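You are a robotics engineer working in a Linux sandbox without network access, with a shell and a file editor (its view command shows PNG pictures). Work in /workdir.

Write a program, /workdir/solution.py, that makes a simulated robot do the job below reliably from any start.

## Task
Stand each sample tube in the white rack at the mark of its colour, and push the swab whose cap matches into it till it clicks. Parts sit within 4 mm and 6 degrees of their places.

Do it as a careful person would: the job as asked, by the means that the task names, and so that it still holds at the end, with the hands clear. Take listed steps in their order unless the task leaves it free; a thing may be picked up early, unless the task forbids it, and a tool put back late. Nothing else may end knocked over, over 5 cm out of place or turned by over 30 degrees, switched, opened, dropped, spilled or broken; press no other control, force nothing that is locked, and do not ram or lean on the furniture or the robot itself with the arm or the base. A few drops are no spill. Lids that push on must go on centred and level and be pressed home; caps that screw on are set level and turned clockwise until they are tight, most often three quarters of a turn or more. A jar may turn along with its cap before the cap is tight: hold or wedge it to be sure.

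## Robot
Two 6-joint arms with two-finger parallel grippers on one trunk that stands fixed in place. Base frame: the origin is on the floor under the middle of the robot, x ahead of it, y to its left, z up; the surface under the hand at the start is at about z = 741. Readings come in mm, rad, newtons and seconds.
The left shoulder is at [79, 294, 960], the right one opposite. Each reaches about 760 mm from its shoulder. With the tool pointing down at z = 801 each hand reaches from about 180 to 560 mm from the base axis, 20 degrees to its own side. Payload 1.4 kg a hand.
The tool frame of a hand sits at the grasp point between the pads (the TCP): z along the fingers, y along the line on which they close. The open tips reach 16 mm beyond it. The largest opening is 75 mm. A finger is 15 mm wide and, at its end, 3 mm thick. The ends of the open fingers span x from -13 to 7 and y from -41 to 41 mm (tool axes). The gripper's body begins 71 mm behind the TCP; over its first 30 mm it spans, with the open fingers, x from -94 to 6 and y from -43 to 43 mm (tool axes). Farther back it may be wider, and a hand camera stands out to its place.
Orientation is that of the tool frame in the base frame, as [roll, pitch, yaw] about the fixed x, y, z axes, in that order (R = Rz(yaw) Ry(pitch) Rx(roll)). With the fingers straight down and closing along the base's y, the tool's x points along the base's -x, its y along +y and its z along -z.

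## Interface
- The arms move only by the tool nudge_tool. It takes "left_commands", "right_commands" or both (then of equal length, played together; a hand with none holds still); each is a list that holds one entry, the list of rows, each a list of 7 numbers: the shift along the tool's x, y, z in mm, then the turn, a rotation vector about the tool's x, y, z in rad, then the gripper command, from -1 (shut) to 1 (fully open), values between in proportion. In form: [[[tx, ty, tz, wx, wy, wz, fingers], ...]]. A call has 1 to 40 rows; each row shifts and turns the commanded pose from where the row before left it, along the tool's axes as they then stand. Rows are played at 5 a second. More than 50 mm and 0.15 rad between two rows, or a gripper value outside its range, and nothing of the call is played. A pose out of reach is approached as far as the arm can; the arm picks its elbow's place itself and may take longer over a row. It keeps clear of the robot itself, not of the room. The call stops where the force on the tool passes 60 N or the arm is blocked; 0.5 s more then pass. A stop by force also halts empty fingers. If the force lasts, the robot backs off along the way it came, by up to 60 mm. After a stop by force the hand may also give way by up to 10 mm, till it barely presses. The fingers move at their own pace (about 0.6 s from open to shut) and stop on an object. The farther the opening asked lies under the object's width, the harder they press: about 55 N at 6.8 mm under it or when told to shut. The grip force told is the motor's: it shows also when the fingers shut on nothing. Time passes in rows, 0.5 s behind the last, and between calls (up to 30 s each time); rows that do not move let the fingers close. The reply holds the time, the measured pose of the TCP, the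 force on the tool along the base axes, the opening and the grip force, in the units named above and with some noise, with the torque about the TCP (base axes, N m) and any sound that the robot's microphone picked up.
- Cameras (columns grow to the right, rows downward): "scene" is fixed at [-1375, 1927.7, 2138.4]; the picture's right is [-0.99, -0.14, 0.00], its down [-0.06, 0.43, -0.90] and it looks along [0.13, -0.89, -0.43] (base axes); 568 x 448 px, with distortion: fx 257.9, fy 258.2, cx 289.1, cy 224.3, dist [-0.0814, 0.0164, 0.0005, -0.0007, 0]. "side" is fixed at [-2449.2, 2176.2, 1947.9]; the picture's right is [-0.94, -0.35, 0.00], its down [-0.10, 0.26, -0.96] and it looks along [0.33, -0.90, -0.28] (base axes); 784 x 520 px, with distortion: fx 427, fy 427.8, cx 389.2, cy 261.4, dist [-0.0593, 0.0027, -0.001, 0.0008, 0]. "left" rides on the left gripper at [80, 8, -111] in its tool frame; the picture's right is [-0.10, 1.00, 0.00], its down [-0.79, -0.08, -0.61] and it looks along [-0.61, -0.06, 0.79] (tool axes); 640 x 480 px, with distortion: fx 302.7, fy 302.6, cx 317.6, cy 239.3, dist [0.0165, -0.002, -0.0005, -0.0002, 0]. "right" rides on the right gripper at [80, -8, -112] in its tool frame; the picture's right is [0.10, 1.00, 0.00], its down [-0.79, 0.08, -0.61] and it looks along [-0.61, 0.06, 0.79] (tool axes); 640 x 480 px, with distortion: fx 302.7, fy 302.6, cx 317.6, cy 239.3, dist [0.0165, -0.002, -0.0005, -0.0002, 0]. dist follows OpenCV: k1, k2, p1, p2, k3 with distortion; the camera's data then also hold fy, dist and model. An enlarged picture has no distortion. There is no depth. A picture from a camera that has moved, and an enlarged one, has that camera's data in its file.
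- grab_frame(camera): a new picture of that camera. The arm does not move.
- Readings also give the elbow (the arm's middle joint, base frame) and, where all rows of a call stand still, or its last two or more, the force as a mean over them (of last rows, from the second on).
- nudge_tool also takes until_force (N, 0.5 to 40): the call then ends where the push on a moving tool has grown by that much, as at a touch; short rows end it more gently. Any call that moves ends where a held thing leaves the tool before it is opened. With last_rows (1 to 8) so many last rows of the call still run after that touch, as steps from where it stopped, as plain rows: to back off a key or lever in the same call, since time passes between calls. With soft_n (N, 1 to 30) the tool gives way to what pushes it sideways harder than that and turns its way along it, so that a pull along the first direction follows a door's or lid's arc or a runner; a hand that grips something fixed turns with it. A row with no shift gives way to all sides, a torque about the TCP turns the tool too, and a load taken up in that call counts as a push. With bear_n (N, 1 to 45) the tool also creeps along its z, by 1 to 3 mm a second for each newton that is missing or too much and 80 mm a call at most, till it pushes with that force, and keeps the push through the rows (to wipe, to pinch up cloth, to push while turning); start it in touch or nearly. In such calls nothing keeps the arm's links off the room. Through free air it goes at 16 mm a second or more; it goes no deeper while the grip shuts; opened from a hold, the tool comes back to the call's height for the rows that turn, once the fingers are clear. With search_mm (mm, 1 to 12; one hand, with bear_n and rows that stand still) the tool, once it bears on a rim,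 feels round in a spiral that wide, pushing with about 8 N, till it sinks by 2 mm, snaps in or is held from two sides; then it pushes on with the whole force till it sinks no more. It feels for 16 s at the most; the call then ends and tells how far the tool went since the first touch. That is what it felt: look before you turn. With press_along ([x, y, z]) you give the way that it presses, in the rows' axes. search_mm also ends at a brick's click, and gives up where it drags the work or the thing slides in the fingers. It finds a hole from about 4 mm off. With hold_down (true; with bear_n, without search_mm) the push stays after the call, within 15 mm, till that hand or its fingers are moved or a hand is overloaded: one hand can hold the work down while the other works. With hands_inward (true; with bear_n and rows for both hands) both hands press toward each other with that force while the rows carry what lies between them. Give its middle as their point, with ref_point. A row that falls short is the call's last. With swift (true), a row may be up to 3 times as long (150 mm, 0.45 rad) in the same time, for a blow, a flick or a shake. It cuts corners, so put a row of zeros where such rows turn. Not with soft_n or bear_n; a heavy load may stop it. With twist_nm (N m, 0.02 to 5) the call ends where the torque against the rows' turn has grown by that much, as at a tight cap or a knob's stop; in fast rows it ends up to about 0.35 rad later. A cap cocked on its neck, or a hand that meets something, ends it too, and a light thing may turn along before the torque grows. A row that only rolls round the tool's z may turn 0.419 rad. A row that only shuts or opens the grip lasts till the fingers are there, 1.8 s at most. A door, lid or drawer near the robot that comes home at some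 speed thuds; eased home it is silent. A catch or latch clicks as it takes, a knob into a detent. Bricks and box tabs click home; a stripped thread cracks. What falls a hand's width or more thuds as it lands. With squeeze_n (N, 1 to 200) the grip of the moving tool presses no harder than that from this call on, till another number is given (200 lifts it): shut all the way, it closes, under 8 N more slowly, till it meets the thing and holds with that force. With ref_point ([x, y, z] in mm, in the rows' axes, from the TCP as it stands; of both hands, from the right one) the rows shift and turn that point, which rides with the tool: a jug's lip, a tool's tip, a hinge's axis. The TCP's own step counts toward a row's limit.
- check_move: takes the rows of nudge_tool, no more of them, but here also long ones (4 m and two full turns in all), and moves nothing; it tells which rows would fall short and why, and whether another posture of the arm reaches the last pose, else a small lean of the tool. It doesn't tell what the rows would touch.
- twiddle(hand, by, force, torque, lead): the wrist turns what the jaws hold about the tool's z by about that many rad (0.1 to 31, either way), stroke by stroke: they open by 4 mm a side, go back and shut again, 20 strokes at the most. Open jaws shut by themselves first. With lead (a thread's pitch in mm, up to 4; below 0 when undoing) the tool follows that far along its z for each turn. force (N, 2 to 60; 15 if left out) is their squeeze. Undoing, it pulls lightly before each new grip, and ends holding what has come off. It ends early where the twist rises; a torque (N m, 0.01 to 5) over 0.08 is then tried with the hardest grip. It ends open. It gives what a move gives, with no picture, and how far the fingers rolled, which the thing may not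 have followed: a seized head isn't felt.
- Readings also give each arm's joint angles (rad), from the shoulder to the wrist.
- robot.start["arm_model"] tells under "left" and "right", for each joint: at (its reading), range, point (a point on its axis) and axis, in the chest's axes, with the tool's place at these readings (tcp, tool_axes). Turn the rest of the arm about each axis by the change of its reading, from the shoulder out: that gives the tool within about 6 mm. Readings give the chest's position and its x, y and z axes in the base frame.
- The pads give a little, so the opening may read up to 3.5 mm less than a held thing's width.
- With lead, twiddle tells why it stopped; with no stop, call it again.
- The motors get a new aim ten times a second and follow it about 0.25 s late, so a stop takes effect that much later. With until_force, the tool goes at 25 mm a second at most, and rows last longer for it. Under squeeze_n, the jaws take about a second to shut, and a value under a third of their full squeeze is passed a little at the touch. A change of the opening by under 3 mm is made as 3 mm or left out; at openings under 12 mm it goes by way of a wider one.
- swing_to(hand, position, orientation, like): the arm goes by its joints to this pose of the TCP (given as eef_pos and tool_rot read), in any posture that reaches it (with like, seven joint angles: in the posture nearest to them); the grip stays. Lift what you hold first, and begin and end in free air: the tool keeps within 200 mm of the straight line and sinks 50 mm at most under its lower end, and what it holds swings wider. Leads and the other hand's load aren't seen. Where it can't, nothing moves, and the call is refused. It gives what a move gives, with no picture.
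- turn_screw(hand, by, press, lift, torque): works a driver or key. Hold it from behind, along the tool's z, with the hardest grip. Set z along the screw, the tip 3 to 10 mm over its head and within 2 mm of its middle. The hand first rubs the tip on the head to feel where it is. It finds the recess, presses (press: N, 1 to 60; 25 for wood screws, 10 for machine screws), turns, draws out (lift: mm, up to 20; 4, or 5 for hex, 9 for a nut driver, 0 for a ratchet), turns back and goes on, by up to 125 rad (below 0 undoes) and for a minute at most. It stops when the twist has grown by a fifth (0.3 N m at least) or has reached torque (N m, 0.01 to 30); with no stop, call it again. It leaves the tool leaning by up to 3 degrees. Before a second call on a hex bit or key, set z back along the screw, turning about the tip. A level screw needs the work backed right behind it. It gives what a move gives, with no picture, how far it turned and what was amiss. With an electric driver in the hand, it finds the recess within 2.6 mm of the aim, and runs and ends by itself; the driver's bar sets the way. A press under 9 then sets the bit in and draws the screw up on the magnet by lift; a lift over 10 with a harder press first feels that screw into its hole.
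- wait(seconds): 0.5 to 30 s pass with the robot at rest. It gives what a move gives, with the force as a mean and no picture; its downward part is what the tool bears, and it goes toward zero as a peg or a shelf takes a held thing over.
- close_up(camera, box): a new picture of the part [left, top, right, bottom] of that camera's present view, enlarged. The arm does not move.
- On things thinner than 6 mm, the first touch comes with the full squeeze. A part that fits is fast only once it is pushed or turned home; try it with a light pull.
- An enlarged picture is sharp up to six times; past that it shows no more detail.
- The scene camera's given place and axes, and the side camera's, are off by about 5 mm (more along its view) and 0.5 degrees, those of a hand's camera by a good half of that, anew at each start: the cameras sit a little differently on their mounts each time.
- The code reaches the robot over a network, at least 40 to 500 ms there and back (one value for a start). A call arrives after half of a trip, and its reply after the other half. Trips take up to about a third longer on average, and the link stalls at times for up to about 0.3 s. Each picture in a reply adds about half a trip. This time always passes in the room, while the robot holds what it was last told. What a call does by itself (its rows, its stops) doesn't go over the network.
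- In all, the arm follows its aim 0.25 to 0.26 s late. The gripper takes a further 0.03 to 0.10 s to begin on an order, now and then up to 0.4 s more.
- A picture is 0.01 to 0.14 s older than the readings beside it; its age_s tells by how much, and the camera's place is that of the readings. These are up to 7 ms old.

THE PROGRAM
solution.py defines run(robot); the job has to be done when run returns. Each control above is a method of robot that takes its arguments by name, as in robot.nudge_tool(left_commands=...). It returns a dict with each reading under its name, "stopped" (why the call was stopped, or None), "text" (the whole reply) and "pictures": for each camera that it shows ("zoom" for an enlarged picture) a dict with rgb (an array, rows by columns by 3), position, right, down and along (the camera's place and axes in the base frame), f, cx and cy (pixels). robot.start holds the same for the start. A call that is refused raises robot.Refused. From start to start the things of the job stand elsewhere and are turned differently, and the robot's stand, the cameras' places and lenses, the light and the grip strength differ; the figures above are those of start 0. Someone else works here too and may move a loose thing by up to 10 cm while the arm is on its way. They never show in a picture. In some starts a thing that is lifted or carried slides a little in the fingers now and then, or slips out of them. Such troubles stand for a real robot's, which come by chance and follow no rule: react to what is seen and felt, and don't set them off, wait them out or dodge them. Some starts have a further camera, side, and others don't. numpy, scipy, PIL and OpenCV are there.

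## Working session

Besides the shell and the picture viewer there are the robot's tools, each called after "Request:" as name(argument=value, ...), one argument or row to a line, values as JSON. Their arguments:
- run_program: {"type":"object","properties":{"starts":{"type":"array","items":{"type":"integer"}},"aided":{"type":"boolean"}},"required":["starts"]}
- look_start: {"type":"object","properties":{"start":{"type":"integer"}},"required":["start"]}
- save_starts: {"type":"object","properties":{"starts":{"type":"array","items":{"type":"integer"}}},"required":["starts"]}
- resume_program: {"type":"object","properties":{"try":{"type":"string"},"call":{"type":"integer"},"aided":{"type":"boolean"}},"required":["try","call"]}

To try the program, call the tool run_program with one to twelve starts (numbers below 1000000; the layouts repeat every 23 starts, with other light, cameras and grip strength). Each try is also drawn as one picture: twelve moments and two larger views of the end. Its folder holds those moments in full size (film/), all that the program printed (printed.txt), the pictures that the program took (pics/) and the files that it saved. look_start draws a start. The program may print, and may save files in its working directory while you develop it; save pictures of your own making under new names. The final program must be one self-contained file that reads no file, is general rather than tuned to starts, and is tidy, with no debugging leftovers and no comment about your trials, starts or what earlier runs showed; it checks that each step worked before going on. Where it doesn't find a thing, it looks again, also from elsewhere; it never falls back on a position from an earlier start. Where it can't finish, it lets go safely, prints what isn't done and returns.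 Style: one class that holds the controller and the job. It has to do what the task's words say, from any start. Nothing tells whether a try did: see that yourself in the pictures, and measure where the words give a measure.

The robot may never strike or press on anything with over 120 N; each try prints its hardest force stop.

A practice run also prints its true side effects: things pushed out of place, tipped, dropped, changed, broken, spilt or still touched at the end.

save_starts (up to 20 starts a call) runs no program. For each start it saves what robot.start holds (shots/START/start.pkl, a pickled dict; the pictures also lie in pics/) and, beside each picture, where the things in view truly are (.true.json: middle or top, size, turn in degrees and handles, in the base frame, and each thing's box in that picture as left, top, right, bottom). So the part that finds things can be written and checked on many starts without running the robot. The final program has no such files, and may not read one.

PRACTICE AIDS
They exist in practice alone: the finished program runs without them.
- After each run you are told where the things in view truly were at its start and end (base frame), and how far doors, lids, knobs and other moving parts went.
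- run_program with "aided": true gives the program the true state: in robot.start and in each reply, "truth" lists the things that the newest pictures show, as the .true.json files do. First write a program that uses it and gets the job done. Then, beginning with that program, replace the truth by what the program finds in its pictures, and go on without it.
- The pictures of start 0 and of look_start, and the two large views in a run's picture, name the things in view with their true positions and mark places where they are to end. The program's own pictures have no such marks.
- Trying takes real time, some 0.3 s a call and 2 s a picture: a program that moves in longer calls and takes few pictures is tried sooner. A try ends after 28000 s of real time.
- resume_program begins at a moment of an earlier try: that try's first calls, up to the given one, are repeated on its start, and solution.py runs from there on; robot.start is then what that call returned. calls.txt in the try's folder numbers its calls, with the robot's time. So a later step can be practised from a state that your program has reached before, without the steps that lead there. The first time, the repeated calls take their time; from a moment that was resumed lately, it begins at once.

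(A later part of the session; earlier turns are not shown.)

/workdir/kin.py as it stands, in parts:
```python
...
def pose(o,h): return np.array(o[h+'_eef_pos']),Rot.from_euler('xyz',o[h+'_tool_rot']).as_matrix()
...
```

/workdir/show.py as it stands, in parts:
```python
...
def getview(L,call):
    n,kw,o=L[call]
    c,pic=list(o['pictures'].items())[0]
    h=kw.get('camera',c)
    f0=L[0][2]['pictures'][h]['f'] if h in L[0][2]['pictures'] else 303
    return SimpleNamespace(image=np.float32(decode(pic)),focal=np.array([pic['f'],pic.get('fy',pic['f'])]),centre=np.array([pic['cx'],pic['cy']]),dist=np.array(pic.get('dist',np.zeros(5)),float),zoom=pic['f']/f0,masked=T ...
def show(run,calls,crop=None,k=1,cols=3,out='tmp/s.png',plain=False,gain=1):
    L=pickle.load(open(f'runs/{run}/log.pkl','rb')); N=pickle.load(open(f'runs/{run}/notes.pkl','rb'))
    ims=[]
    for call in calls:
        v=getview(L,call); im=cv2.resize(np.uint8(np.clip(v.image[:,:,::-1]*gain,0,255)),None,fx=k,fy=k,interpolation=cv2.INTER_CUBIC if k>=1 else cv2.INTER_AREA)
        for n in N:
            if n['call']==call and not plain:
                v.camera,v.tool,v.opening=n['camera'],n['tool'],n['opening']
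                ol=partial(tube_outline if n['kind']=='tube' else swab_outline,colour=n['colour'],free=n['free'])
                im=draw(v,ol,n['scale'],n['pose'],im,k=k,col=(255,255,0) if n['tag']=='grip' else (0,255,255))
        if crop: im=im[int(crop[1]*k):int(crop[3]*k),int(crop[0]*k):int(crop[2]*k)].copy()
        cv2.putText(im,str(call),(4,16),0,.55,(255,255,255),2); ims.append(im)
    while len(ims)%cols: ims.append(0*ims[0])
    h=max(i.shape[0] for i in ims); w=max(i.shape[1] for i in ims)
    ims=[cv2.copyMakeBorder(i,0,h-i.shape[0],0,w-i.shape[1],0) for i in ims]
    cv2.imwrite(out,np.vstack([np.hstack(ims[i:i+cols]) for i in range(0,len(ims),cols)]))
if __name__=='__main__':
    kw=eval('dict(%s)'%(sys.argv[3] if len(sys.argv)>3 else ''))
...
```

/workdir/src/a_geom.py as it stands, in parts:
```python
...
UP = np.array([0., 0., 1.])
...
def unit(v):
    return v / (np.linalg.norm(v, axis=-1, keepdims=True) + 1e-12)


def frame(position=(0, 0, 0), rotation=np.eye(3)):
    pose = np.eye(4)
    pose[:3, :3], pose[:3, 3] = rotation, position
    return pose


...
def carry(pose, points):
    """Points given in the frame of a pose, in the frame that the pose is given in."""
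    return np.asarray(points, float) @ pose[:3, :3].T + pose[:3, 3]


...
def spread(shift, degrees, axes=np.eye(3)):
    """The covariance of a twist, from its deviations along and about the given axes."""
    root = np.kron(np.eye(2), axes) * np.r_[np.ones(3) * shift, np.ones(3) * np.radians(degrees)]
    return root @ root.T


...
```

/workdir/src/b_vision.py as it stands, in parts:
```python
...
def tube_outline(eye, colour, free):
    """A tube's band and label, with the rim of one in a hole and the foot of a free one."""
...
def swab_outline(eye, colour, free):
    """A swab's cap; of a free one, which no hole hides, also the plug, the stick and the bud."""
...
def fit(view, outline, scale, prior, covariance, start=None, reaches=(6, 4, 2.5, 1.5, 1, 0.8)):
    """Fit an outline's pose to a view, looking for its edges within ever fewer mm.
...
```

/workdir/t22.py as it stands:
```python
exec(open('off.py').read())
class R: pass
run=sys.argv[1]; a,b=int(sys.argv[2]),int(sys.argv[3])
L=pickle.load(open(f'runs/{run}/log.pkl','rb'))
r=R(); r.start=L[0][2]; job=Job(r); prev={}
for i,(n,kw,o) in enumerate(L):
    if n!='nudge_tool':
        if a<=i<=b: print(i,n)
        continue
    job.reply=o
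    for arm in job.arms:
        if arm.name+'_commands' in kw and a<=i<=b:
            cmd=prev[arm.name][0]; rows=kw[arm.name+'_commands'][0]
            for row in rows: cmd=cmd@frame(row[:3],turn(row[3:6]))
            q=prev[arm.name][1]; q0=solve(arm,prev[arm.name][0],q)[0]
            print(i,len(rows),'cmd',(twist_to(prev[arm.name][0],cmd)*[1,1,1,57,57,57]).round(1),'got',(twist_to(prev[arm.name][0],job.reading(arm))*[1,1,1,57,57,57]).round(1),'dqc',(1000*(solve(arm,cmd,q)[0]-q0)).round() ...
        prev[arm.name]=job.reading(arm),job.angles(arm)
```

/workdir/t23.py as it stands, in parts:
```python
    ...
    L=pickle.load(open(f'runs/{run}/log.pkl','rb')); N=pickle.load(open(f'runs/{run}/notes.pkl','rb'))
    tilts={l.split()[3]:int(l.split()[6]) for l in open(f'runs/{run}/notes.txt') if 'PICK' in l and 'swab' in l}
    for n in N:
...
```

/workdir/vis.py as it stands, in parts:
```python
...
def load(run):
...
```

Request:
run_program(
  starts=[48,49,51,52,53,54],
)

```text
start 48: the program ran to its end; ended at 746 s after 434 calls; force stops 0; side effects: none; picture: runs/013_start48/film.png
truly, at the start (base frame, mm): red banded tube middle [536.0, 143.0, 793.0], turned -109.0 degrees; yellow banded tube middle [413.0, 185.0, 793.0], turned -109.0 degrees; green banded tube middle [577.0, 129.0, 793.0], turned -109.0 degrees; blue banded tube middle [454.0, 171.0, 793.0], turned -109.0 degrees; purple banded tube middle [495.0, 157.0, 793.0], turned -109.0 degrees; red capped swab middle [468.0, -256.0, 802.0], turned -100.0 degrees; yellow capped swab middle [596.0, -278.0, 802.0], turned -100.0 degrees; green capped swab middle [510.0, -264.0, 802.0], turned -100.0 degrees; blue capped swab middle [425.0, -249.0, 802.0],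 turned -100.0 degrees; purple capped swab middle [553.0, -271.0, 802.0], turned -100.0 degrees; label card middle [378.0, 430.0, 772.0], turned -91.0 degrees; label block middle [393.0, 430.0, 756.0], turned -91.0 degrees; teal swab middle [521.0, 460.0, 755.0], turned -1.0 degrees; teal swab middle [521.0, 436.0, 755.0], turned -1.0 degrees; teal swab middle [521.0, 483.0, 755.0], turned -1.0 degrees; teal swab middle [520.0, 413.0, 755.0], turned -1.0 degrees
truly, at the end (base frame, mm): red banded tube middle [483.0, 31.0, 794.0], turned -106.0 degrees; yellow banded tube middle [482.0, -16.0, 794.0], turned -116.0 degrees; green banded tube middle [481.0, -62.0, 794.0], turned -101.0 degrees; blue banded tube middle [480.0, -108.0, 794.0], turned -114.0 degrees; purple banded tube middle [480.0, -155.0, 794.0], turned -116.0 degrees; red capped swab middle [483.0, 31.0, 813.0], turned -72.0 degrees; yellow capped swab middle [482.0, -16.0, 813.0], turned -102.0 degrees; green capped swab middle [482.0, -62.0, 813.0], turned -97.0 degrees; blue capped swab middle [480.0, -108.0, 813.0], turned -104.0 degrees; purple capped swab middle [480.0, -155.0, 813.0], turned -98.0 degrees; label card middle [378.0, 430.0, 772.0], turned -91.0 degrees; label block middle [393.0, 430.0, 756.0], turned -91.0 degrees; swab stand middle [510.0, -264.0, 785.0], turned -100.0 degrees; swab rest middle [520.0, 413.0, 748.0], turned -91.0 degrees; teal swab middle [521.0, 460.0, 755.0], turned -1.0 degrees; teal swab middle [521.0, 483.0, 755.0], turned -1.0 degrees
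done: 10 []

start 49: the program ran to its end; ended at 646 s after 383 calls; force stops 0; side effects: none; picture: runs/013_start49/film.png
truly, at the start (base frame, mm): red banded tube middle [387.0, 152.0, 786.0], turned -33.0 degrees; yellow banded tube middle [318.0, 46.0, 786.0], turned -33.0 degrees; green banded tube middle [410.0, 187.0, 786.0], turned -33.0 degrees; blue banded tube middle [341.0, 81.0, 786.0], turned -33.0 degrees; purple banded tube middle [364.0, 117.0, 786.0], turned -33.0 degrees; red capped swab middle [534.0, -231.0, 794.0], turned -70.0 degrees; green capped swab middle [573.0, -217.0, 794.0], turned -70.0 degrees; blue capped swab middle [494.0, -245.0, 794.0], turned -70.0 degrees; purple capped swab middle [613.0, -202.0, 794.0], turned -70.0 degrees; grey tube block middle [364.0, 117.0, 750.0], turned -33.0 degrees; teal swab middle [290.0, 280.0, 751.0], turned 39.0 degrees; teal swab middle [273.0, 300.0, 751.0], turned 39.0 degrees; oil stained swab middle [257.0, 320.0, 751.0], turned 39.0 degrees; teal swab middle [240.0, 341.0, 751.0], turned 39.0 degrees; swab rest middle [240.0, 341.0, 743.0], turned -51.0 degrees; teal swab middle [224.0, 361.0, 751.0], turned 39.0 degrees
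truly, at the end (base frame, mm): red banded tube middle [459.0, 23.0, 787.0], turned 5.0 degrees; yellow banded tube middle [487.0, -12.0, 787.0], turned -46.0 degrees; green banded tube middle [516.0, -47.0, 787.0], turned -18.0 degrees; blue banded tube middle [544.0, -83.0, 787.0], turned -58.0 degrees; purple banded tube middle [572.0, -118.0, 787.0], turned -57.0 degrees; red capped swab middle [459.0, 23.0, 805.0], turned -44.0 degrees; yellow capped swab middle [487.0, -12.0, 805.0], turned -40.0 degrees; green capped swab middle [516.0, -47.0, 805.0], turned -43.0 degrees; blue capped swab middle [544.0, -83.0, 805.0], turned -37.0 degrees; purple capped swab middle [572.0, -118.0, 805.0], turned -45.0 degrees; swab rest middle [240.0, 341.0, 743.0], turned -51.0 degrees; grey tube block middle [367.0, 117.0, 750.0], turned -35.0 degrees; travel case leaflet middle [299.0, 664.0, 869.0], turned -51.0 degrees; swab stand middle [574.0, -216.0, 778.0], turned -70.0 degrees
done: 10 []

start 51: the program ran to its end; ended at 710 s after 438 calls; force stops 0; side effects: none; picture: runs/013_start51/film.png
truly, at the start (base frame, mm): red banded tube middle [525.0, 241.0, 792.0], turned -66.0 degrees; yellow banded tube middle [401.0, 185.0, 792.0], turned -66.0 degrees; green banded tube middle [566.0, 260.0, 792.0], turned -66.0 degrees; blue banded tube middle [442.0, 204.0, 792.0], turned -66.0 degrees; purple banded tube middle [483.0, 222.0, 792.0], turned -66.0 degrees; red capped swab middle [358.0, -183.0, 801.0], turned -122.0 degrees; yellow capped swab middle [473.0, -256.0, 801.0], turned -122.0 degrees; green capped swab middle [396.0, -208.0, 801.0], turned -122.0 degrees; blue capped swab middle [320.0, -159.0, 801.0], turned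 -122.0 degrees; purple capped swab middle [435.0, -232.0, 801.0], turned -122.0 degrees; swab stand middle [396.0, -208.0, 783.0], turned -122.0 degrees; label card middle [361.0, 491.0, 768.0], turned -91.0 degrees; label block middle [376.0, 491.0, 753.0], turned -91.0 degrees; teal swab middle [503.0, 473.0, 752.0], turned -1.0 degrees; teal swab middle [503.0, 498.0, 752.0], turned -1.0 degrees; oil stained swab middle [502.0, 449.0, 752.0], turned -1.0 degrees
truly, at the end (base frame, mm): red banded tube middle [466.0, 96.0, 793.0], turned -72.0 degrees; yellow banded tube middle [465.0, 47.0, 793.0], turned -56.0 degrees; green banded tube middle [463.0, -1.0, 793.0], turned -76.0 degrees; blue banded tube middle [463.0, -50.0, 793.0], turned -62.0 degrees; purple banded tube middle [462.0, -98.0, 793.0], turned -79.0 degrees; red capped swab middle [466.0, 96.0, 813.0], turned -137.0 degrees; yellow capped swab middle [465.0, 47.0, 813.0], turned -111.0 degrees; green capped swab middle [463.0, -1.0, 813.0], turned -125.0 degrees; blue capped swab middle [463.0, -50.0, 813.0], turned -141.0 degrees; purple capped swab middle [462.0, -98.0, 813.0], turned -128.0 degrees; swab stand middle [398.0, -207.0, 783.0], turned -123.0 degrees; label card middle [361.0, 491.0, 768.0], turned -91.0 degrees; label block middle [376.0, 491.0, 753.0], turned -91.0 degrees; teal swab middle [501.0, 399.0, 752.0], turned -1.0 degrees; teal swab middle [502.0, 424.0, 752.0], turned -1.0 degrees; grey tube block middle [484.0, 222.0, 754.0], turned -66.0 degrees
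done: 10 ['[325 546s] TROUBLE finish yellow swab (np.float64(25.94269095315049), np.float64(3.746021771736298))']

start 52: the program ran to its end; ended at 798 s after 432 calls; force stops 0; side effects: none; picture: runs/013_start52/film.png
truly, at the start (base frame, mm): red banded tube middle [503.0, 201.0, 783.0], turned -112.0 degrees; yellow banded tube middle [386.0, 249.0, 783.0], turned -112.0 degrees; green banded tube middle [542.0, 185.0, 783.0], turned -112.0 degrees; blue banded tube middle [425.0, 233.0, 783.0], turned -112.0 degrees; purple banded tube middle [464.0, 217.0, 783.0], turned -112.0 degrees; blue capped swab middle [438.0, -170.0, 792.0], turned -108.0 degrees; label card middle [335.0, 466.0, 763.0], turned -84.0 degrees; label block middle [350.0, 467.0, 748.0], turned -84.0 degrees; teal swab middle [475.0, 491.0, 748.0], turned 6.0 degrees; teal swab middle [473.0, 518.0, 748.0], turned 6.0 degrees; teal swab middle [478.0, 465.0, 748.0], turned 6.0 degrees; teal swab middle [470.0, 544.0, 748.0], turned 6.0 degrees; oil stained swab middle [481.0, 439.0, 747.0], turned 6.0 degrees; swab rest middle [478.0, 465.0, 740.0], turned -84.0 degrees; teal swab middle [483.0, 413.0, 748.0], turned 6.0 degrees; teal swab middle [486.0, 387.0, 748.0], turned 6.0 degrees
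truly, at the end (base frame, mm): red banded tube middle [487.0, 79.0, 784.0], turned -99.0 degrees; yellow banded tube middle [492.0, 34.0, 784.0], turned -107.0 degrees; green banded tube middle [496.0, -10.0, 784.0], turned -103.0 degrees; blue banded tube middle [501.0, -55.0, 784.0], turned -115.0 degrees; purple banded tube middle [506.0, -100.0, 784.0], turned -122.0 degrees; red capped swab middle [487.0, 79.0, 803.0], turned -103.0 degrees; yellow capped swab middle [492.0, 34.0, 803.0], turned -100.0 degrees; green capped swab middle [496.0, -10.0, 803.0], turned -106.0 degrees; blue capped swab middle [501.0, -55.0, 803.0], turned -114.0 degrees; purple capped swab middle [506.0, -100.0, 803.0], turned -109.0 degrees; label card middle [335.0, 466.0, 763.0], turned -84.0 degrees; label block middle [350.0, 467.0, 748.0], turned -84.0 degrees; grey tube block middle [464.0, 217.0, 748.0], turned -112.0 degrees; swab rest middle [478.0, 465.0, 740.0], turned -84.0 degrees; swab stand middle [518.0, -197.0, 776.0], turned -108.0 degrees
done: 10 []

start 53: the program ran to its end; ended at 679 s after 389 calls; force stops 0; side effects: none; picture: runs/013_start53/film.png
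truly, at the start (base frame, mm): red banded tube middle [535.0, 122.0, 787.0], turned -126.0 degrees; yellow banded tube middle [437.0, 195.0, 787.0], turned -126.0 degrees; green banded tube middle [568.0, 98.0, 787.0], turned -126.0 degrees; blue banded tube middle [470.0, 171.0, 787.0], turned -126.0 degrees; purple banded tube middle [502.0, 147.0, 787.0], turned -126.0 degrees; red capped swab middle [378.0, -273.0, 795.0], turned -125.0 degrees; yellow capped swab middle [478.0, -343.0, 795.0], turned -125.0 degrees; green capped swab middle [411.0, -297.0, 795.0], turned -125.0 degrees; blue capped swab middle [344.0, -250.0, 795.0], turned -125.0 degrees; purple capped swab middle [444.0, -320.0, 795.0], turned -125.0 degrees; label card middle [417.0, 455.0, 769.0], turned -96.0 degrees; label block middle [431.0, 453.0, 753.0], turned -96.0 degrees; swab stand middle [411.0, -297.0, 779.0], turned -125.0 degrees; oil stained swab middle [553.0, 400.0, 754.0], turned -6.0 degrees; teal swab middle [556.0, 425.0, 754.0], turned -6.0 degrees; teal swab middle [551.0, 375.0, 754.0], turned -6.0 degrees
truly, at the end (base frame, mm): red banded tube middle [485.0, 42.0, 788.0], turned -117.0 degrees; yellow banded tube middle [480.0, -1.0, 788.0], turned -124.0 degrees; green banded tube middle [475.0, -44.0, 788.0], turned -111.0 degrees; blue banded tube middle [470.0, -88.0, 788.0], turned -124.0 degrees; purple banded tube middle [466.0, -130.0, 788.0], turned -141.0 degrees; red capped swab middle [485.0, 42.0, 806.0], turned -125.0 degrees; yellow capped swab middle [480.0, -1.0, 806.0], turned -101.0 degrees; green capped swab middle [475.0, -44.0, 806.0], turned -121.0 degrees; blue capped swab middle [470.0, -88.0, 806.0], turned -128.0 degrees; purple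 capped swab middle [466.0, -130.0, 806.0], turned -120.0 degrees; swab stand middle [412.0, -296.0, 779.0], turned -125.0 degrees; label card middle [417.0, 455.0, 769.0], turned -96.0 degrees; label block middle [431.0, 453.0, 753.0], turned -96.0 degrees; teal swab middle [548.0, 349.0, 754.0], turned -6.0 degrees; teal swab middle [551.0, 375.0, 754.0], turned -6.0 degrees; oil stained swab middle [553.0, 400.0, 754.0], turned -6.0 degrees
done: 10 []

start 54: the program ran to its end; ended at 737 s after 430 calls; force stops 0; side effects: none; picture: runs/013_start54/film.png
truly, at the start (base frame, mm): red banded tube middle [578.0, 210.0, 795.0], turned -109.0 degrees; yellow banded tube middle [468.0, 248.0, 795.0], turned -109.0 degrees; green banded tube middle [615.0, 198.0, 795.0], turned -109.0 degrees; blue banded tube middle [505.0, 235.0, 795.0], turned -109.0 degrees; purple banded tube middle [542.0, 223.0, 795.0], turned -109.0 degrees; red capped swab middle [457.0, -152.0, 803.0], turned -103.0 degrees; yellow capped swab middle [571.0, -178.0, 803.0], turned -103.0 degrees; green capped swab middle [495.0, -161.0, 803.0], turned -103.0 degrees; blue capped swab middle [419.0, -144.0, 803.0], turned -103.0 degrees; purple capped swab middle [533.0, -169.0, 803.0], turned -103.0 degrees; label card middle [390.0, 511.0, 780.0], turned -87.0 degrees; label block middle [405.0, 511.0, 764.0], turned -87.0 degrees; teal swab middle [533.0, 503.0, 764.0], turned 3.0 degrees; oil stained swab middle [534.0, 477.0, 764.0], turned 3.0 degrees; teal swab middle [532.0, 528.0, 764.0], turned 3.0 degrees; teal swab middle [535.0, 451.0, 764.0], turned 3.0 degrees
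truly, at the end (base frame, mm): red banded tube middle [522.0, 110.0, 796.0], turned -103.0 degrees; yellow banded tube middle [524.0, 69.0, 796.0], turned -102.0 degrees; green banded tube middle [526.0, 27.0, 796.0], turned -102.0 degrees; blue banded tube middle [528.0, -15.0, 796.0], turned -107.0 degrees; purple banded tube middle [530.0, -56.0, 796.0], turned -110.0 degrees; red capped swab middle [522.0, 110.0, 814.0], turned -58.0 degrees; yellow capped swab middle [524.0, 69.0, 814.0], turned -97.0 degrees; green capped swab middle [526.0, 27.0, 814.0], turned -107.0 degrees; blue capped swab middle [528.0, -15.0, 814.0], turned -117.0 degrees; purple capped swab middle [530.0, -57.0, 814.0], turned -103.0 degrees; label card middle [390.0, 511.0, 780.0], turned -87.0 degrees; label block middle [405.0, 511.0, 764.0], turned -87.0 degrees; teal swab middle [537.0, 426.0, 764.0], turned 3.0 degrees; swab stand middle [495.0, -160.0, 789.0], turned -102.0 degrees; teal swab middle [535.0, 451.0, 764.0], turned 3.0 degrees; grey tube block middle [544.0, 222.0, 763.0], turned -109.0 degrees
done: 10 ['[273 487s] TROUBLE finish green swab (np.float64(14.484556294895206), np.float64(2.2498941342852845))']
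```

```bash
cd /workdir && cat > stats.py <<'EOF'
import sys,glob,re,numpy as np
def vecs(l): return [np.array([float(x) for x in m.replace(',',' ').split()]) for m in re.findall(r'\[([-\d\., ]+)\]',l)]
for d in sorted(sum((glob.glob(f'runs/{a}*') for a in sys.argv[1:]),[])):
    T=open(d+'/notes.txt').read().split('\n'); tilts=[]; F=[]; low=[]; slides=[]; last=None; moved=[]; heard=[]; first=False; bad=0; dips=[]
    for l in T:
        w=l.split()
        if len(w)<3: continue
        c=w[0][1:]
        if w[2]=='PICK': tilts.append(w[5][0]+w[6]); last=None; first=True
        if w[2]=='p' and w[-1]=='True': F.append(w[3])
        if w[2]=='settle' and w[3]=='5': bad+=1
        if w[2]=='dip': dips.append(round(float(np.hypot(*vecs(l)[0][:2])),1))
        if w[2]=='grip':
            v=vecs(l); g=np.r_[v[0],v[1][0]]
            if float(w[6])<0.62: low.append(f'g{c}:{w[6]}')
            if last is not None and (np.linalg.norm((g-last)[:3])>3.5 or abs(g-last)[3]>5): slides.append(f'{c}:{np.linalg.norm((g-last)[:3]):.0f}mm/{(g-last)[3]:.0f}d')
            last=g
        if w[2]=='sight':
            if 0<float(w[6])<0.55: low.append(f's{c}:{w[6]}')
            if first and np.linalg.norm(vecs(l)[0])>9: moved.append(f'{c}:{np.linalg.norm(vecs(l)[0]):.0f}')
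            first=False
        if w[2]=='reply' and 'snap' not in l and 'as much as was asked' not in l: heard.append(l[:110])
    ev=[int(l.split()[5]) for l in T if ' store ' in l][:10]
    print(d[5:],' '.join(tilts),'| F',','.join(F),'| ev',min(ev,default=0),'| dip',max(dips,default=0),'| unsettled',bad)
    for k,v in (('low',low),('slide',slides),('moved',moved),('reply',heard)):
        if v: print('    ',k,len(v),*v[:8])
EOF
python stats.py 013; grep -B9 "TROUBLE" runs/013_start5[14]/notes.txt | grep -v settle | cut -d/ -f3- | cut -c10-150
```

```text
013_start48 l31 l43 l49 l25 l37 r25 r31 r25 r25 r37 | F 35,25,25,35,30 | ev 24 | dip 2.1 | unsettled 8
     low 1 s263:0.53
013_start49 r31 r31 l25 r25 l43 r31 r25 r31 r37 r49 | F 5,5,10,15,15 | ev 8 | dip 2.2 | unsettled 4
     low 1 s30:0.53
013_start51 l25 l31 l37 l25 l25 r25 r43 r25 r25 r31 | F 25,25,25,20,25 | ev 34 | dip 1.7 | unsettled 5
013_start52 l25 l37 l43 l25 l31 r25 r37 r31 r25 r37 | F 20,20,20,20,20 | ev 26 | dip 2.3 | unsettled 6
     slide 2 61:4mm/-3d 94:4mm/-3d
     moved 1 113:12
013_start53 l25 l31 l37 l25 l31 r25 r37 r25 r25 r25 | F 5,20,10,10,5 | ev 10 | dip 1.9 | unsettled 2
     moved 2 78:11 102:9
013_start54 l25 l37 l43 l31 l37 r37 l49 r43 r37 r49 | F 10,10,5,5,5 | ev 38 | dip 1.3 | unsettled 2
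-[322 542s] grip yellow swab 34 0.76 5 [-4.71  0.36 -3.72] lean [30.21 -0.24] w 17.1
-[322 542s] sight yellow tube 32 0.71 [ 0.2  -0.32  0.26] [464.47  39.72 840.92] [-0.49 -0.55]
-[322 542s] over 0 [-0.07 -0.5   6.83] [-1.12 -0.07  1.1 ]
-[323 544s] dip [ 0.11 -0.83 -3.43] [-2.4, -1.9, 12.8]
:[325 546s] TROUBLE finish yellow swab (np.float64(25.94269095315049), np.float64(3.746021771736298))

-[269 478s] grip green swab 20 0.87 1 [-4.25  0.79  0.14] lean [39.73  0.67] w 14.0
-[269 478s] sight green tube 40 0.85 [ 0.05 -0.4   0.01] [534.72  37.19 830.4 ] [0.54 0.27]
-[269 478s] plug [ 2.52  3.06 10.54] [-4.12 -0.29] [1.7, 1.8, 1.2]
-[271 480s] grip green swab 21 0.91 1 [-4.34  0.69  0.12] lean [40.85  0.48] w 14.0
-[271 480s] sight green tube 41 0.87 [-1.23 -0.61 -0.13] [533.45  37.19 830.28] [ 0.1  -0.16]
-[271 480s] plug [ 1.04  1.   12.41] [-3.01 -0.22] [3.2, 1.8, 0.4]
:[273 487s] TROUBLE finish green swab (np.float64(14.484556294895206), np.float64(2.2498941342852845))
```

```bash
cd /workdir && awk -F'[[ ]' '$2>=252 && $2<=273' runs/013_start54/notes.txt | grep -v -E "sight|grip" | cut -c1-110; awk -F'[[ ]' '$2>=50 && $2<=61' runs/013_start52/notes.txt | cut -c1-110; python show.py 013_start51 "[322,324]" "crop=(250,30,390,170),cols=2,k=2.5,out='tmp/a.png'"; python show.py 013_start54 "[269,271]" "crop=(250,220,390,360),cols=2,k=2.5,out='tmp/b.png'"; python -c "
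import cv2,numpy as np
cv2.imwrite('tmp/s.png',np.hstack([cv2.imread('tmp/a.png'),cv2.imread('tmp/b.png')]))"
```

```text
[252 455s] settle 4 [ 0.2  -0.11  0.44] [0.14 0.16 0.15]
[253 455s] over 0 [-0.25  0.12  5.42] [ 0.48 -0.6   0.61]
[254 458s] dip [ -0.33  -0.84 -10.99] [-1.2, -1.0, 1.3]
[257 462s] plug [ 3.09  0.86 13.99] [-3.99 -0.51] [-0.7, 0.2, 1.9]
[257 462s] settle 0 [-3.28 -0.89 -1.2 ] [0. 0. 0.]
[258 464s] settle 1 [-0.07 -0.01  3.94] [ 0.08 -0.16 -0.2 ]
[259 466s] settle 2 [-0.17 -0.34  1.33] [ 0.08 -0.16 -0.2 ]
[260 466s] plug [ 1.15 -0.25 10.62] [-3.14 -0.44] [2.5, 3.1, -0.1]
[262 468s] plug [ 1.38 -0.83  7.79] [-5.39 -1.59] [1.2, -0.5, 6.4]
[264 471s] plug [ 1.83 -0.5   7.89] [-7.97 -0.82] [-4.7, -2.0, 16.7]
[264 471s] settle 0 [-2.21  0.46  4.88] [0. 0. 0.]
[265 473s] settle 1 [2.32 0.8  9.46] [ 0.33 -1.15 -0.54]
[266 475s] settle 2 [ 0.69 -1.05  2.67] [ 0.07 -0.74 -0.31]
[267 476s] settle 3 [0.55 0.96 1.43] [ 0.22 -0.94 -0.24]
[268 478s] settle 4 [-0.49 -0.18 -1.03] [ 0.09 -0.8  -0.25]
[269 478s] plug [ 2.52  3.06 10.54] [-4.12 -0.29] [1.7, 1.8, 1.2]
[269 478s] settle 0 [-2.72 -3.07  2.25] [0. 0. 0.]
[270 480s] settle 1 [-0.34 -0.5   0.81] [-0.02  0.05  0.06]
[271 480s] plug [ 1.04  1.   12.41] [-3.01 -0.22] [3.2, 1.8, 0.4]
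[273 487s] TROUBLE finish green swab (np.float64(14.484556294895206), np.float64(2.2498941342852845))
[51 103s] sight blue tube 45 0.96 [-2.21  2.6  -1.21] [428.86 230.67 826.15] [-0.01  0.39]
[51 103s] settle 0 [-1.99 -0.46 -7.05] [-0.06 -0.14 -0.45]
[52 105s] settle 1 [ 0.88 -1.09 -1.33] [-0.06 -0.14 -0.34]
[54 108s] sight blue tube 45 0.96 [-0.48 -1.48 -0.26] [428.38 229.19 825.89] [0.33 0.35]
[54 108s] settle 0 [-2.03  0.74 -0.69] [-0.02 -0.26 -0.02]
[55 111s] settle 1 [-0.44  0.22  0.71] [-0.02 -0.27 -0.02]
[58 118s] grip blue tube 46 0.92 1 [-8.92  0.13 -8.96] lean [37.   -0.23] w 15.8
[60 125s] settle 0 [ 3.59  0.52 -3.5 ] [-0.12 -0.4   0.83]
[61 125s] grip blue tube 47 0.9 1 [ -6.81   0.33 -12.18] lean [34.46 -0.07] w 15.8
[61 125s] over 20 [-1.63  0.12 24.63] [  1.01 497.86 -13.82 771.74]
[61 125s] settle 0 [  1.63  -0.12 -20.63] [0.44 1.96 0.91]
```

View /workdir/tmp/s.png

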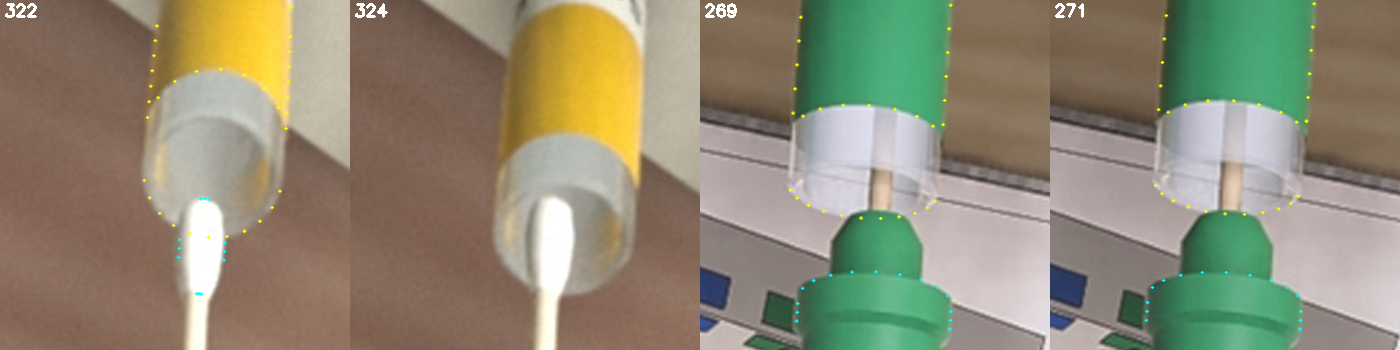

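```bash
cd /workdir && python t22.py 013_start51 319 323 | cut -c1-190; awk -F'[[ ]' '$2>=315 && $2<=345' runs/013_start51/notes.txt | grep -E "over|dip|plug" | cut -c1-110; cat > t27.py <<'EOF'
import sys,glob,re,numpy as np
np.set_printoptions(precision=1,suppress=True)
def vecs(l): return [np.array([float(x) for x in m.replace(',',' ').split()]) for m in re.findall(r'\[([-\d\., ]+)\]',l)]
for d in sorted(glob.glob(f'runs/{sys.argv[1]}*')):
    P=[];I=[];p=None
    for l in open(d+'/notes.txt'):
        w=l.split()
        if w[2] in('PICK','PRESS'):
            if p is not None: P.append(p); p=None
            a=np.radians(float(w[-1])); R=np.array([[np.cos(a),np.sin(a)],[-np.sin(a),np.cos(a)]])
        if w[2]=='plug': v=vecs(l); p=np.r_[R@v[0][:2],v[0][2],R@v[1]]
        if w[2]=='in': v=vecs(l); I.append(np.r_[R@v[0][:2],v[0][2]])
    P=np.array(P); print(d[-2:],'plug fwd',P[:,0],'z',P[:,2],'lean',P[:,3],'| tube',np.mean(I,0))
EOF
python t27.py 013
```

```text
319 5 cmd [0.9 0.7 2.  0.  0.  0. ] got [ 1.8 -0.1  6.7  0.3 -0.3 -0.1] dqc [  0   7 -19  12   0   0] dq [ -2  -2 -20  12   0  -2] [2.5, 1.4, 2.6]
320 5 cmd [ 0.   0.6 -0.4  0.   0.   0. ] got [-0.1 -0.1 -0.2 -0.1 -0.  -0.1] dqc [ 1  2 -2  0  0  1] dq [0 0 0 2 0 0] [2.8, 3.3, 3.0]
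321 5 cmd [ 0.1  0.7 -0.3  0.   0.   0. ] got [ 0.2  1.   0.1  0.1 -0.   0.2] dqc [ 1  3 -3  1  0  1] dq [ 0  3 -3  0  0  2] [0.1, 1.1, 1.5]
322 close_up
323 7 cmd [ -0.1  -0.1 -18.8   0.    0.    0. ] got [ -0.6  -0.7 -10.2   0.2  -0.4   0.2] dqc [  0 -10  92 -82   0   0] dq [  2 -21  78 -66   0  -5] [-2.4, -1.9, 12.8]
[316 533s] over 0 [ 0.57 -1.34  4.37] [-1.32  0.24  0.84]
[322 542s] over 0 [-0.07 -0.5   6.83] [-1.12 -0.07  1.1 ]
[323 544s] dip [ 0.11 -0.83 -3.43] [-2.4, -1.9, 12.8]
[331 553s] over 30 [-27.65  -7.82  19.58] [-1.07  0.05  0.11]
[335 558s] over 0 [ 1.21 -2.02  3.59] [-2.34  1.91  1.11]
[339 564s] over 0 [ 0.6  -0.49  7.92] [-2.82  2.58  0.59]
[340 566s] dip [ -0.47  -1.55 -16.99] [4.4, 4.3, 0.1]
[343 570s] plug [ 2.13  1.77 20.74] [-1.47  0.14] [1.3, 1.3, 2.2]
48 plug fwd [ 1.4  1.  -1.1  0.9  1. ] z [0.3 1.1 2.4 0.8 1. ] lean [-1.1 -2.5 -1.  -1.1 -1.5] | tube [  0.6  -0.  -35. ]
49 plug fwd [2.5 4.  1.5 2.  2. ] z [-0.5 -2.2  0.4 -0.   0.7] lean [-3.2 -0.7 -1.9 -1.7 -2.6] | tube [  0.3  -0.2 -33.8]
51 plug fwd [1.4 3.2 0.9 1.9 0.3] z [0.1 0.6 1.6 0.2 3.7] lean [-1.  -5.1 -6.2  0.4 -1.9] | tube [  0.4  -0.2 -36.3]
52 plug fwd [1.8 0.4 1.9 2.6 3.5] z [-0.1  1.6  0.2 -1.4  0.6] lean [ 0.5 -1.1 -0.1  1.8 -3.9] | tube [ -0.8  -0.  -29.5]
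53 plug fwd [1.4 2.7 2.5 1.7 2.6] z [ 0.1 -0.  -0.3 -0.1 -0.7] lean [-1.4 -3.8 -1.3 -1.4 -0.8] | tube [ -0.2   0.5 -33.1]
54 plug fwd [1.4 3.6 2.  1.5 0.7] z [ 0.6 -0.   0.3  0.8  1.6] lean [-4.1 -1.3 -3.3 -3.6 -2.9] | tube [ -0.6   0.2 -31.3]
```

```bash
cd /workdir && cat > t28.py <<'EOF'
exec(open('show.py').read().split("if __name__")[0])
import collections
res=collections.defaultdict(list); D=[]
for run in sorted(glob.glob('runs/013*')):
    L=pickle.load(open(f'{run}/log.pkl','rb')); N=pickle.load(open(f'{run}/notes.pkl','rb'))
    first=min(int(l.split()[0][1:]) for l in open(f'{run}/notes.txt') if 'PRESS' in l)
    for n in N:
        if n['call']>first:
            v=getview(L,n['call']); v.camera,v.tool,v.opening=n['camera'],n['tool'],n['opening']; s=n['scale']; c=n['colour']
            def both(eye):
                a=swab_outline(eye,c,False); b=tube_outline(eye+UP*25.85,c,False)[:-11]; b[:,2]-=25.85; return np.vstack([a,b])
            f=fit(v,both,s,n['pose'],spread(3,1.5)); d=dict(LAST)
            for e,m,px,fo in zip(d['edges'],d['miss'],d['px'],d['found']):
                if fo: res[(round(e[2]/ (1 if e[8] else 8))*(1 if e[8] else 8),float(round(np.hypot(*e[:2]),2)),round(e[8]))].append((m+d['bias'])/px)
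            a=fit(v,partial(swab_outline,colour=c,free=False),s,f.pose,spread(8,4)); b=fit(v,partial(tube_outline,colour=c,free=False),s,f.pose@frame(-UP*25.85*s),spread(8,4))
            ray=unit(f.pose[:3,3]-v.camera[:3,3]); h=unit(ray*[1,1,0]); hole=carry(n['rack'],[0,(n['order'].index(c)-2)*45*s,56*s])
            D.append([(carry(a.pose,-UP*25.85*s)-b.pose[:3,3])@ray,(b.pose[:3,3]-hole)@ray,np.degrees(a.pose[:3,2]@h),np.degrees(b.pose[:3,2]@h)])
    print(run[-2:],np.median(D[-10:],0),np.std(D[-10:],0))
for k in sorted(res): print(k,len(res[k]),np.round(np.percentile(res[k],[25,50,75]),2))
EOF
python t28.py; grep -E " in |survey" runs/013_start52/notes.txt | cut -c1-150
```

```text
48 [ 3.5  -3.38 -0.05 -0.6 ] [3.92 4.14 1.33 0.41]
49 [ 5.8  -4.62  1.23 -0.8 ] [3.96 3.99 1.68 0.69]
51 [ 4.59 -4.73 -0.68 -0.69] [3.97 3.96 0.75 0.54]
52 [ 5.05 -4.73  0.12 -0.64] [2.93 3.11 1.99 0.4 ]
53 [ 4.38 -5.04 -0.31 -0.82] [5.64 4.95 0.98 0.69]
54 [ 3.15 -3.22  1.48 -0.41] [1.54 1.76 1.26 0.38]
(-72, 8.55, 0) 120 [-0.09 -0.01  0.11]
(-64, 8.55, 0) 240 [-0.29 -0.08  0.03]
(-56, 8.55, 0) 120 [-0.5  -0.43 -0.32]
(-54, 8.55, -1) 407 [-0.1  -0.06 -0.03]
(-48, 8.55, 0) 314 [-0.11 -0.    0.07]
(-40, 8.55, 0) 218 [-0.02  0.05  0.14]
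(-32, 8.55, 0) 5 [-0.43 -0.39 -0.35]
(-32, 8.55, 1) 361 [-0.17 -0.11 -0.03]
(-25, 8.74, -1) 540 [-0.2  -0.11 -0.03]
(-24, 8.74, 0) 358 [-0.09 -0.02  0.05]
(-16, 7.63, 0) 235 [-0.05  0.02  0.07]
(-8, 7.63, 0) 358 [-0.12 -0.07 -0.02]
(-1, 7.63, 1) 177 [-0.18 -0.1  -0.03]
(0, 6.53, 1) 82 [-0.15 -0.08 -0.03]
(0, 7.63, 0) 120 [-0.18 -0.12 -0.07]
[13 24s] survey left [False, False, True] [  1.   501.75 -14.   774.     0.1 ] 0.013716677039101828 [ 2.03  1.14 -2.01]
[24 46s] survey right [False, True, True] [  1.01 499.49 -17.11 772.04   0.09] 0.006384635338964237 [-0.34  0.51  6.94]
[44 86s] reply ["stopped in row 16 (left hand): the force on the tool changed by as much as was asked; the commanded pose now lies on the row's line, 
[45 91s] in [ -0.72   0.04 -34.12] -33.845041233736914
[72 141s] reply ["stopped in row 6 (left hand): the force on the tool changed by as much as was asked; the commanded pose now lies on the row's line, 
[73 144s] in [-0.72 -0.43 -6.69] -6.650543161349101
[74 144s] reply ["stopped in row 13 (left hand): the force on the tool changed by as much as was asked; the commanded pose now lies on the row's line,
[75 148s] in [ -1.58   0.17 -33.93] -33.68076845421639
[106 207s] reply ["stopped in row 16 (left hand): the force on the tool changed by as much as was asked; the commanded pose now lies on the row's line
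[107 212s] in [ -1.44   0.5  -34.3 ] -34.077392803068506
[138 265s] reply ["stopped in row 17 (left hand): the force on the tool changed by as much as was asked; the commanded pose now lies on the row's line
[139 270s] in [  0.19   0.12 -33.97] -33.717216983296474
[160 308s] reply ["stopped in row 16 (left hand): the force on the tool changed by as much as was asked; the commanded pose now lies on the row's line
[161 313s] in [ -0.44   0.77 -33.88] -33.61277993380998
```

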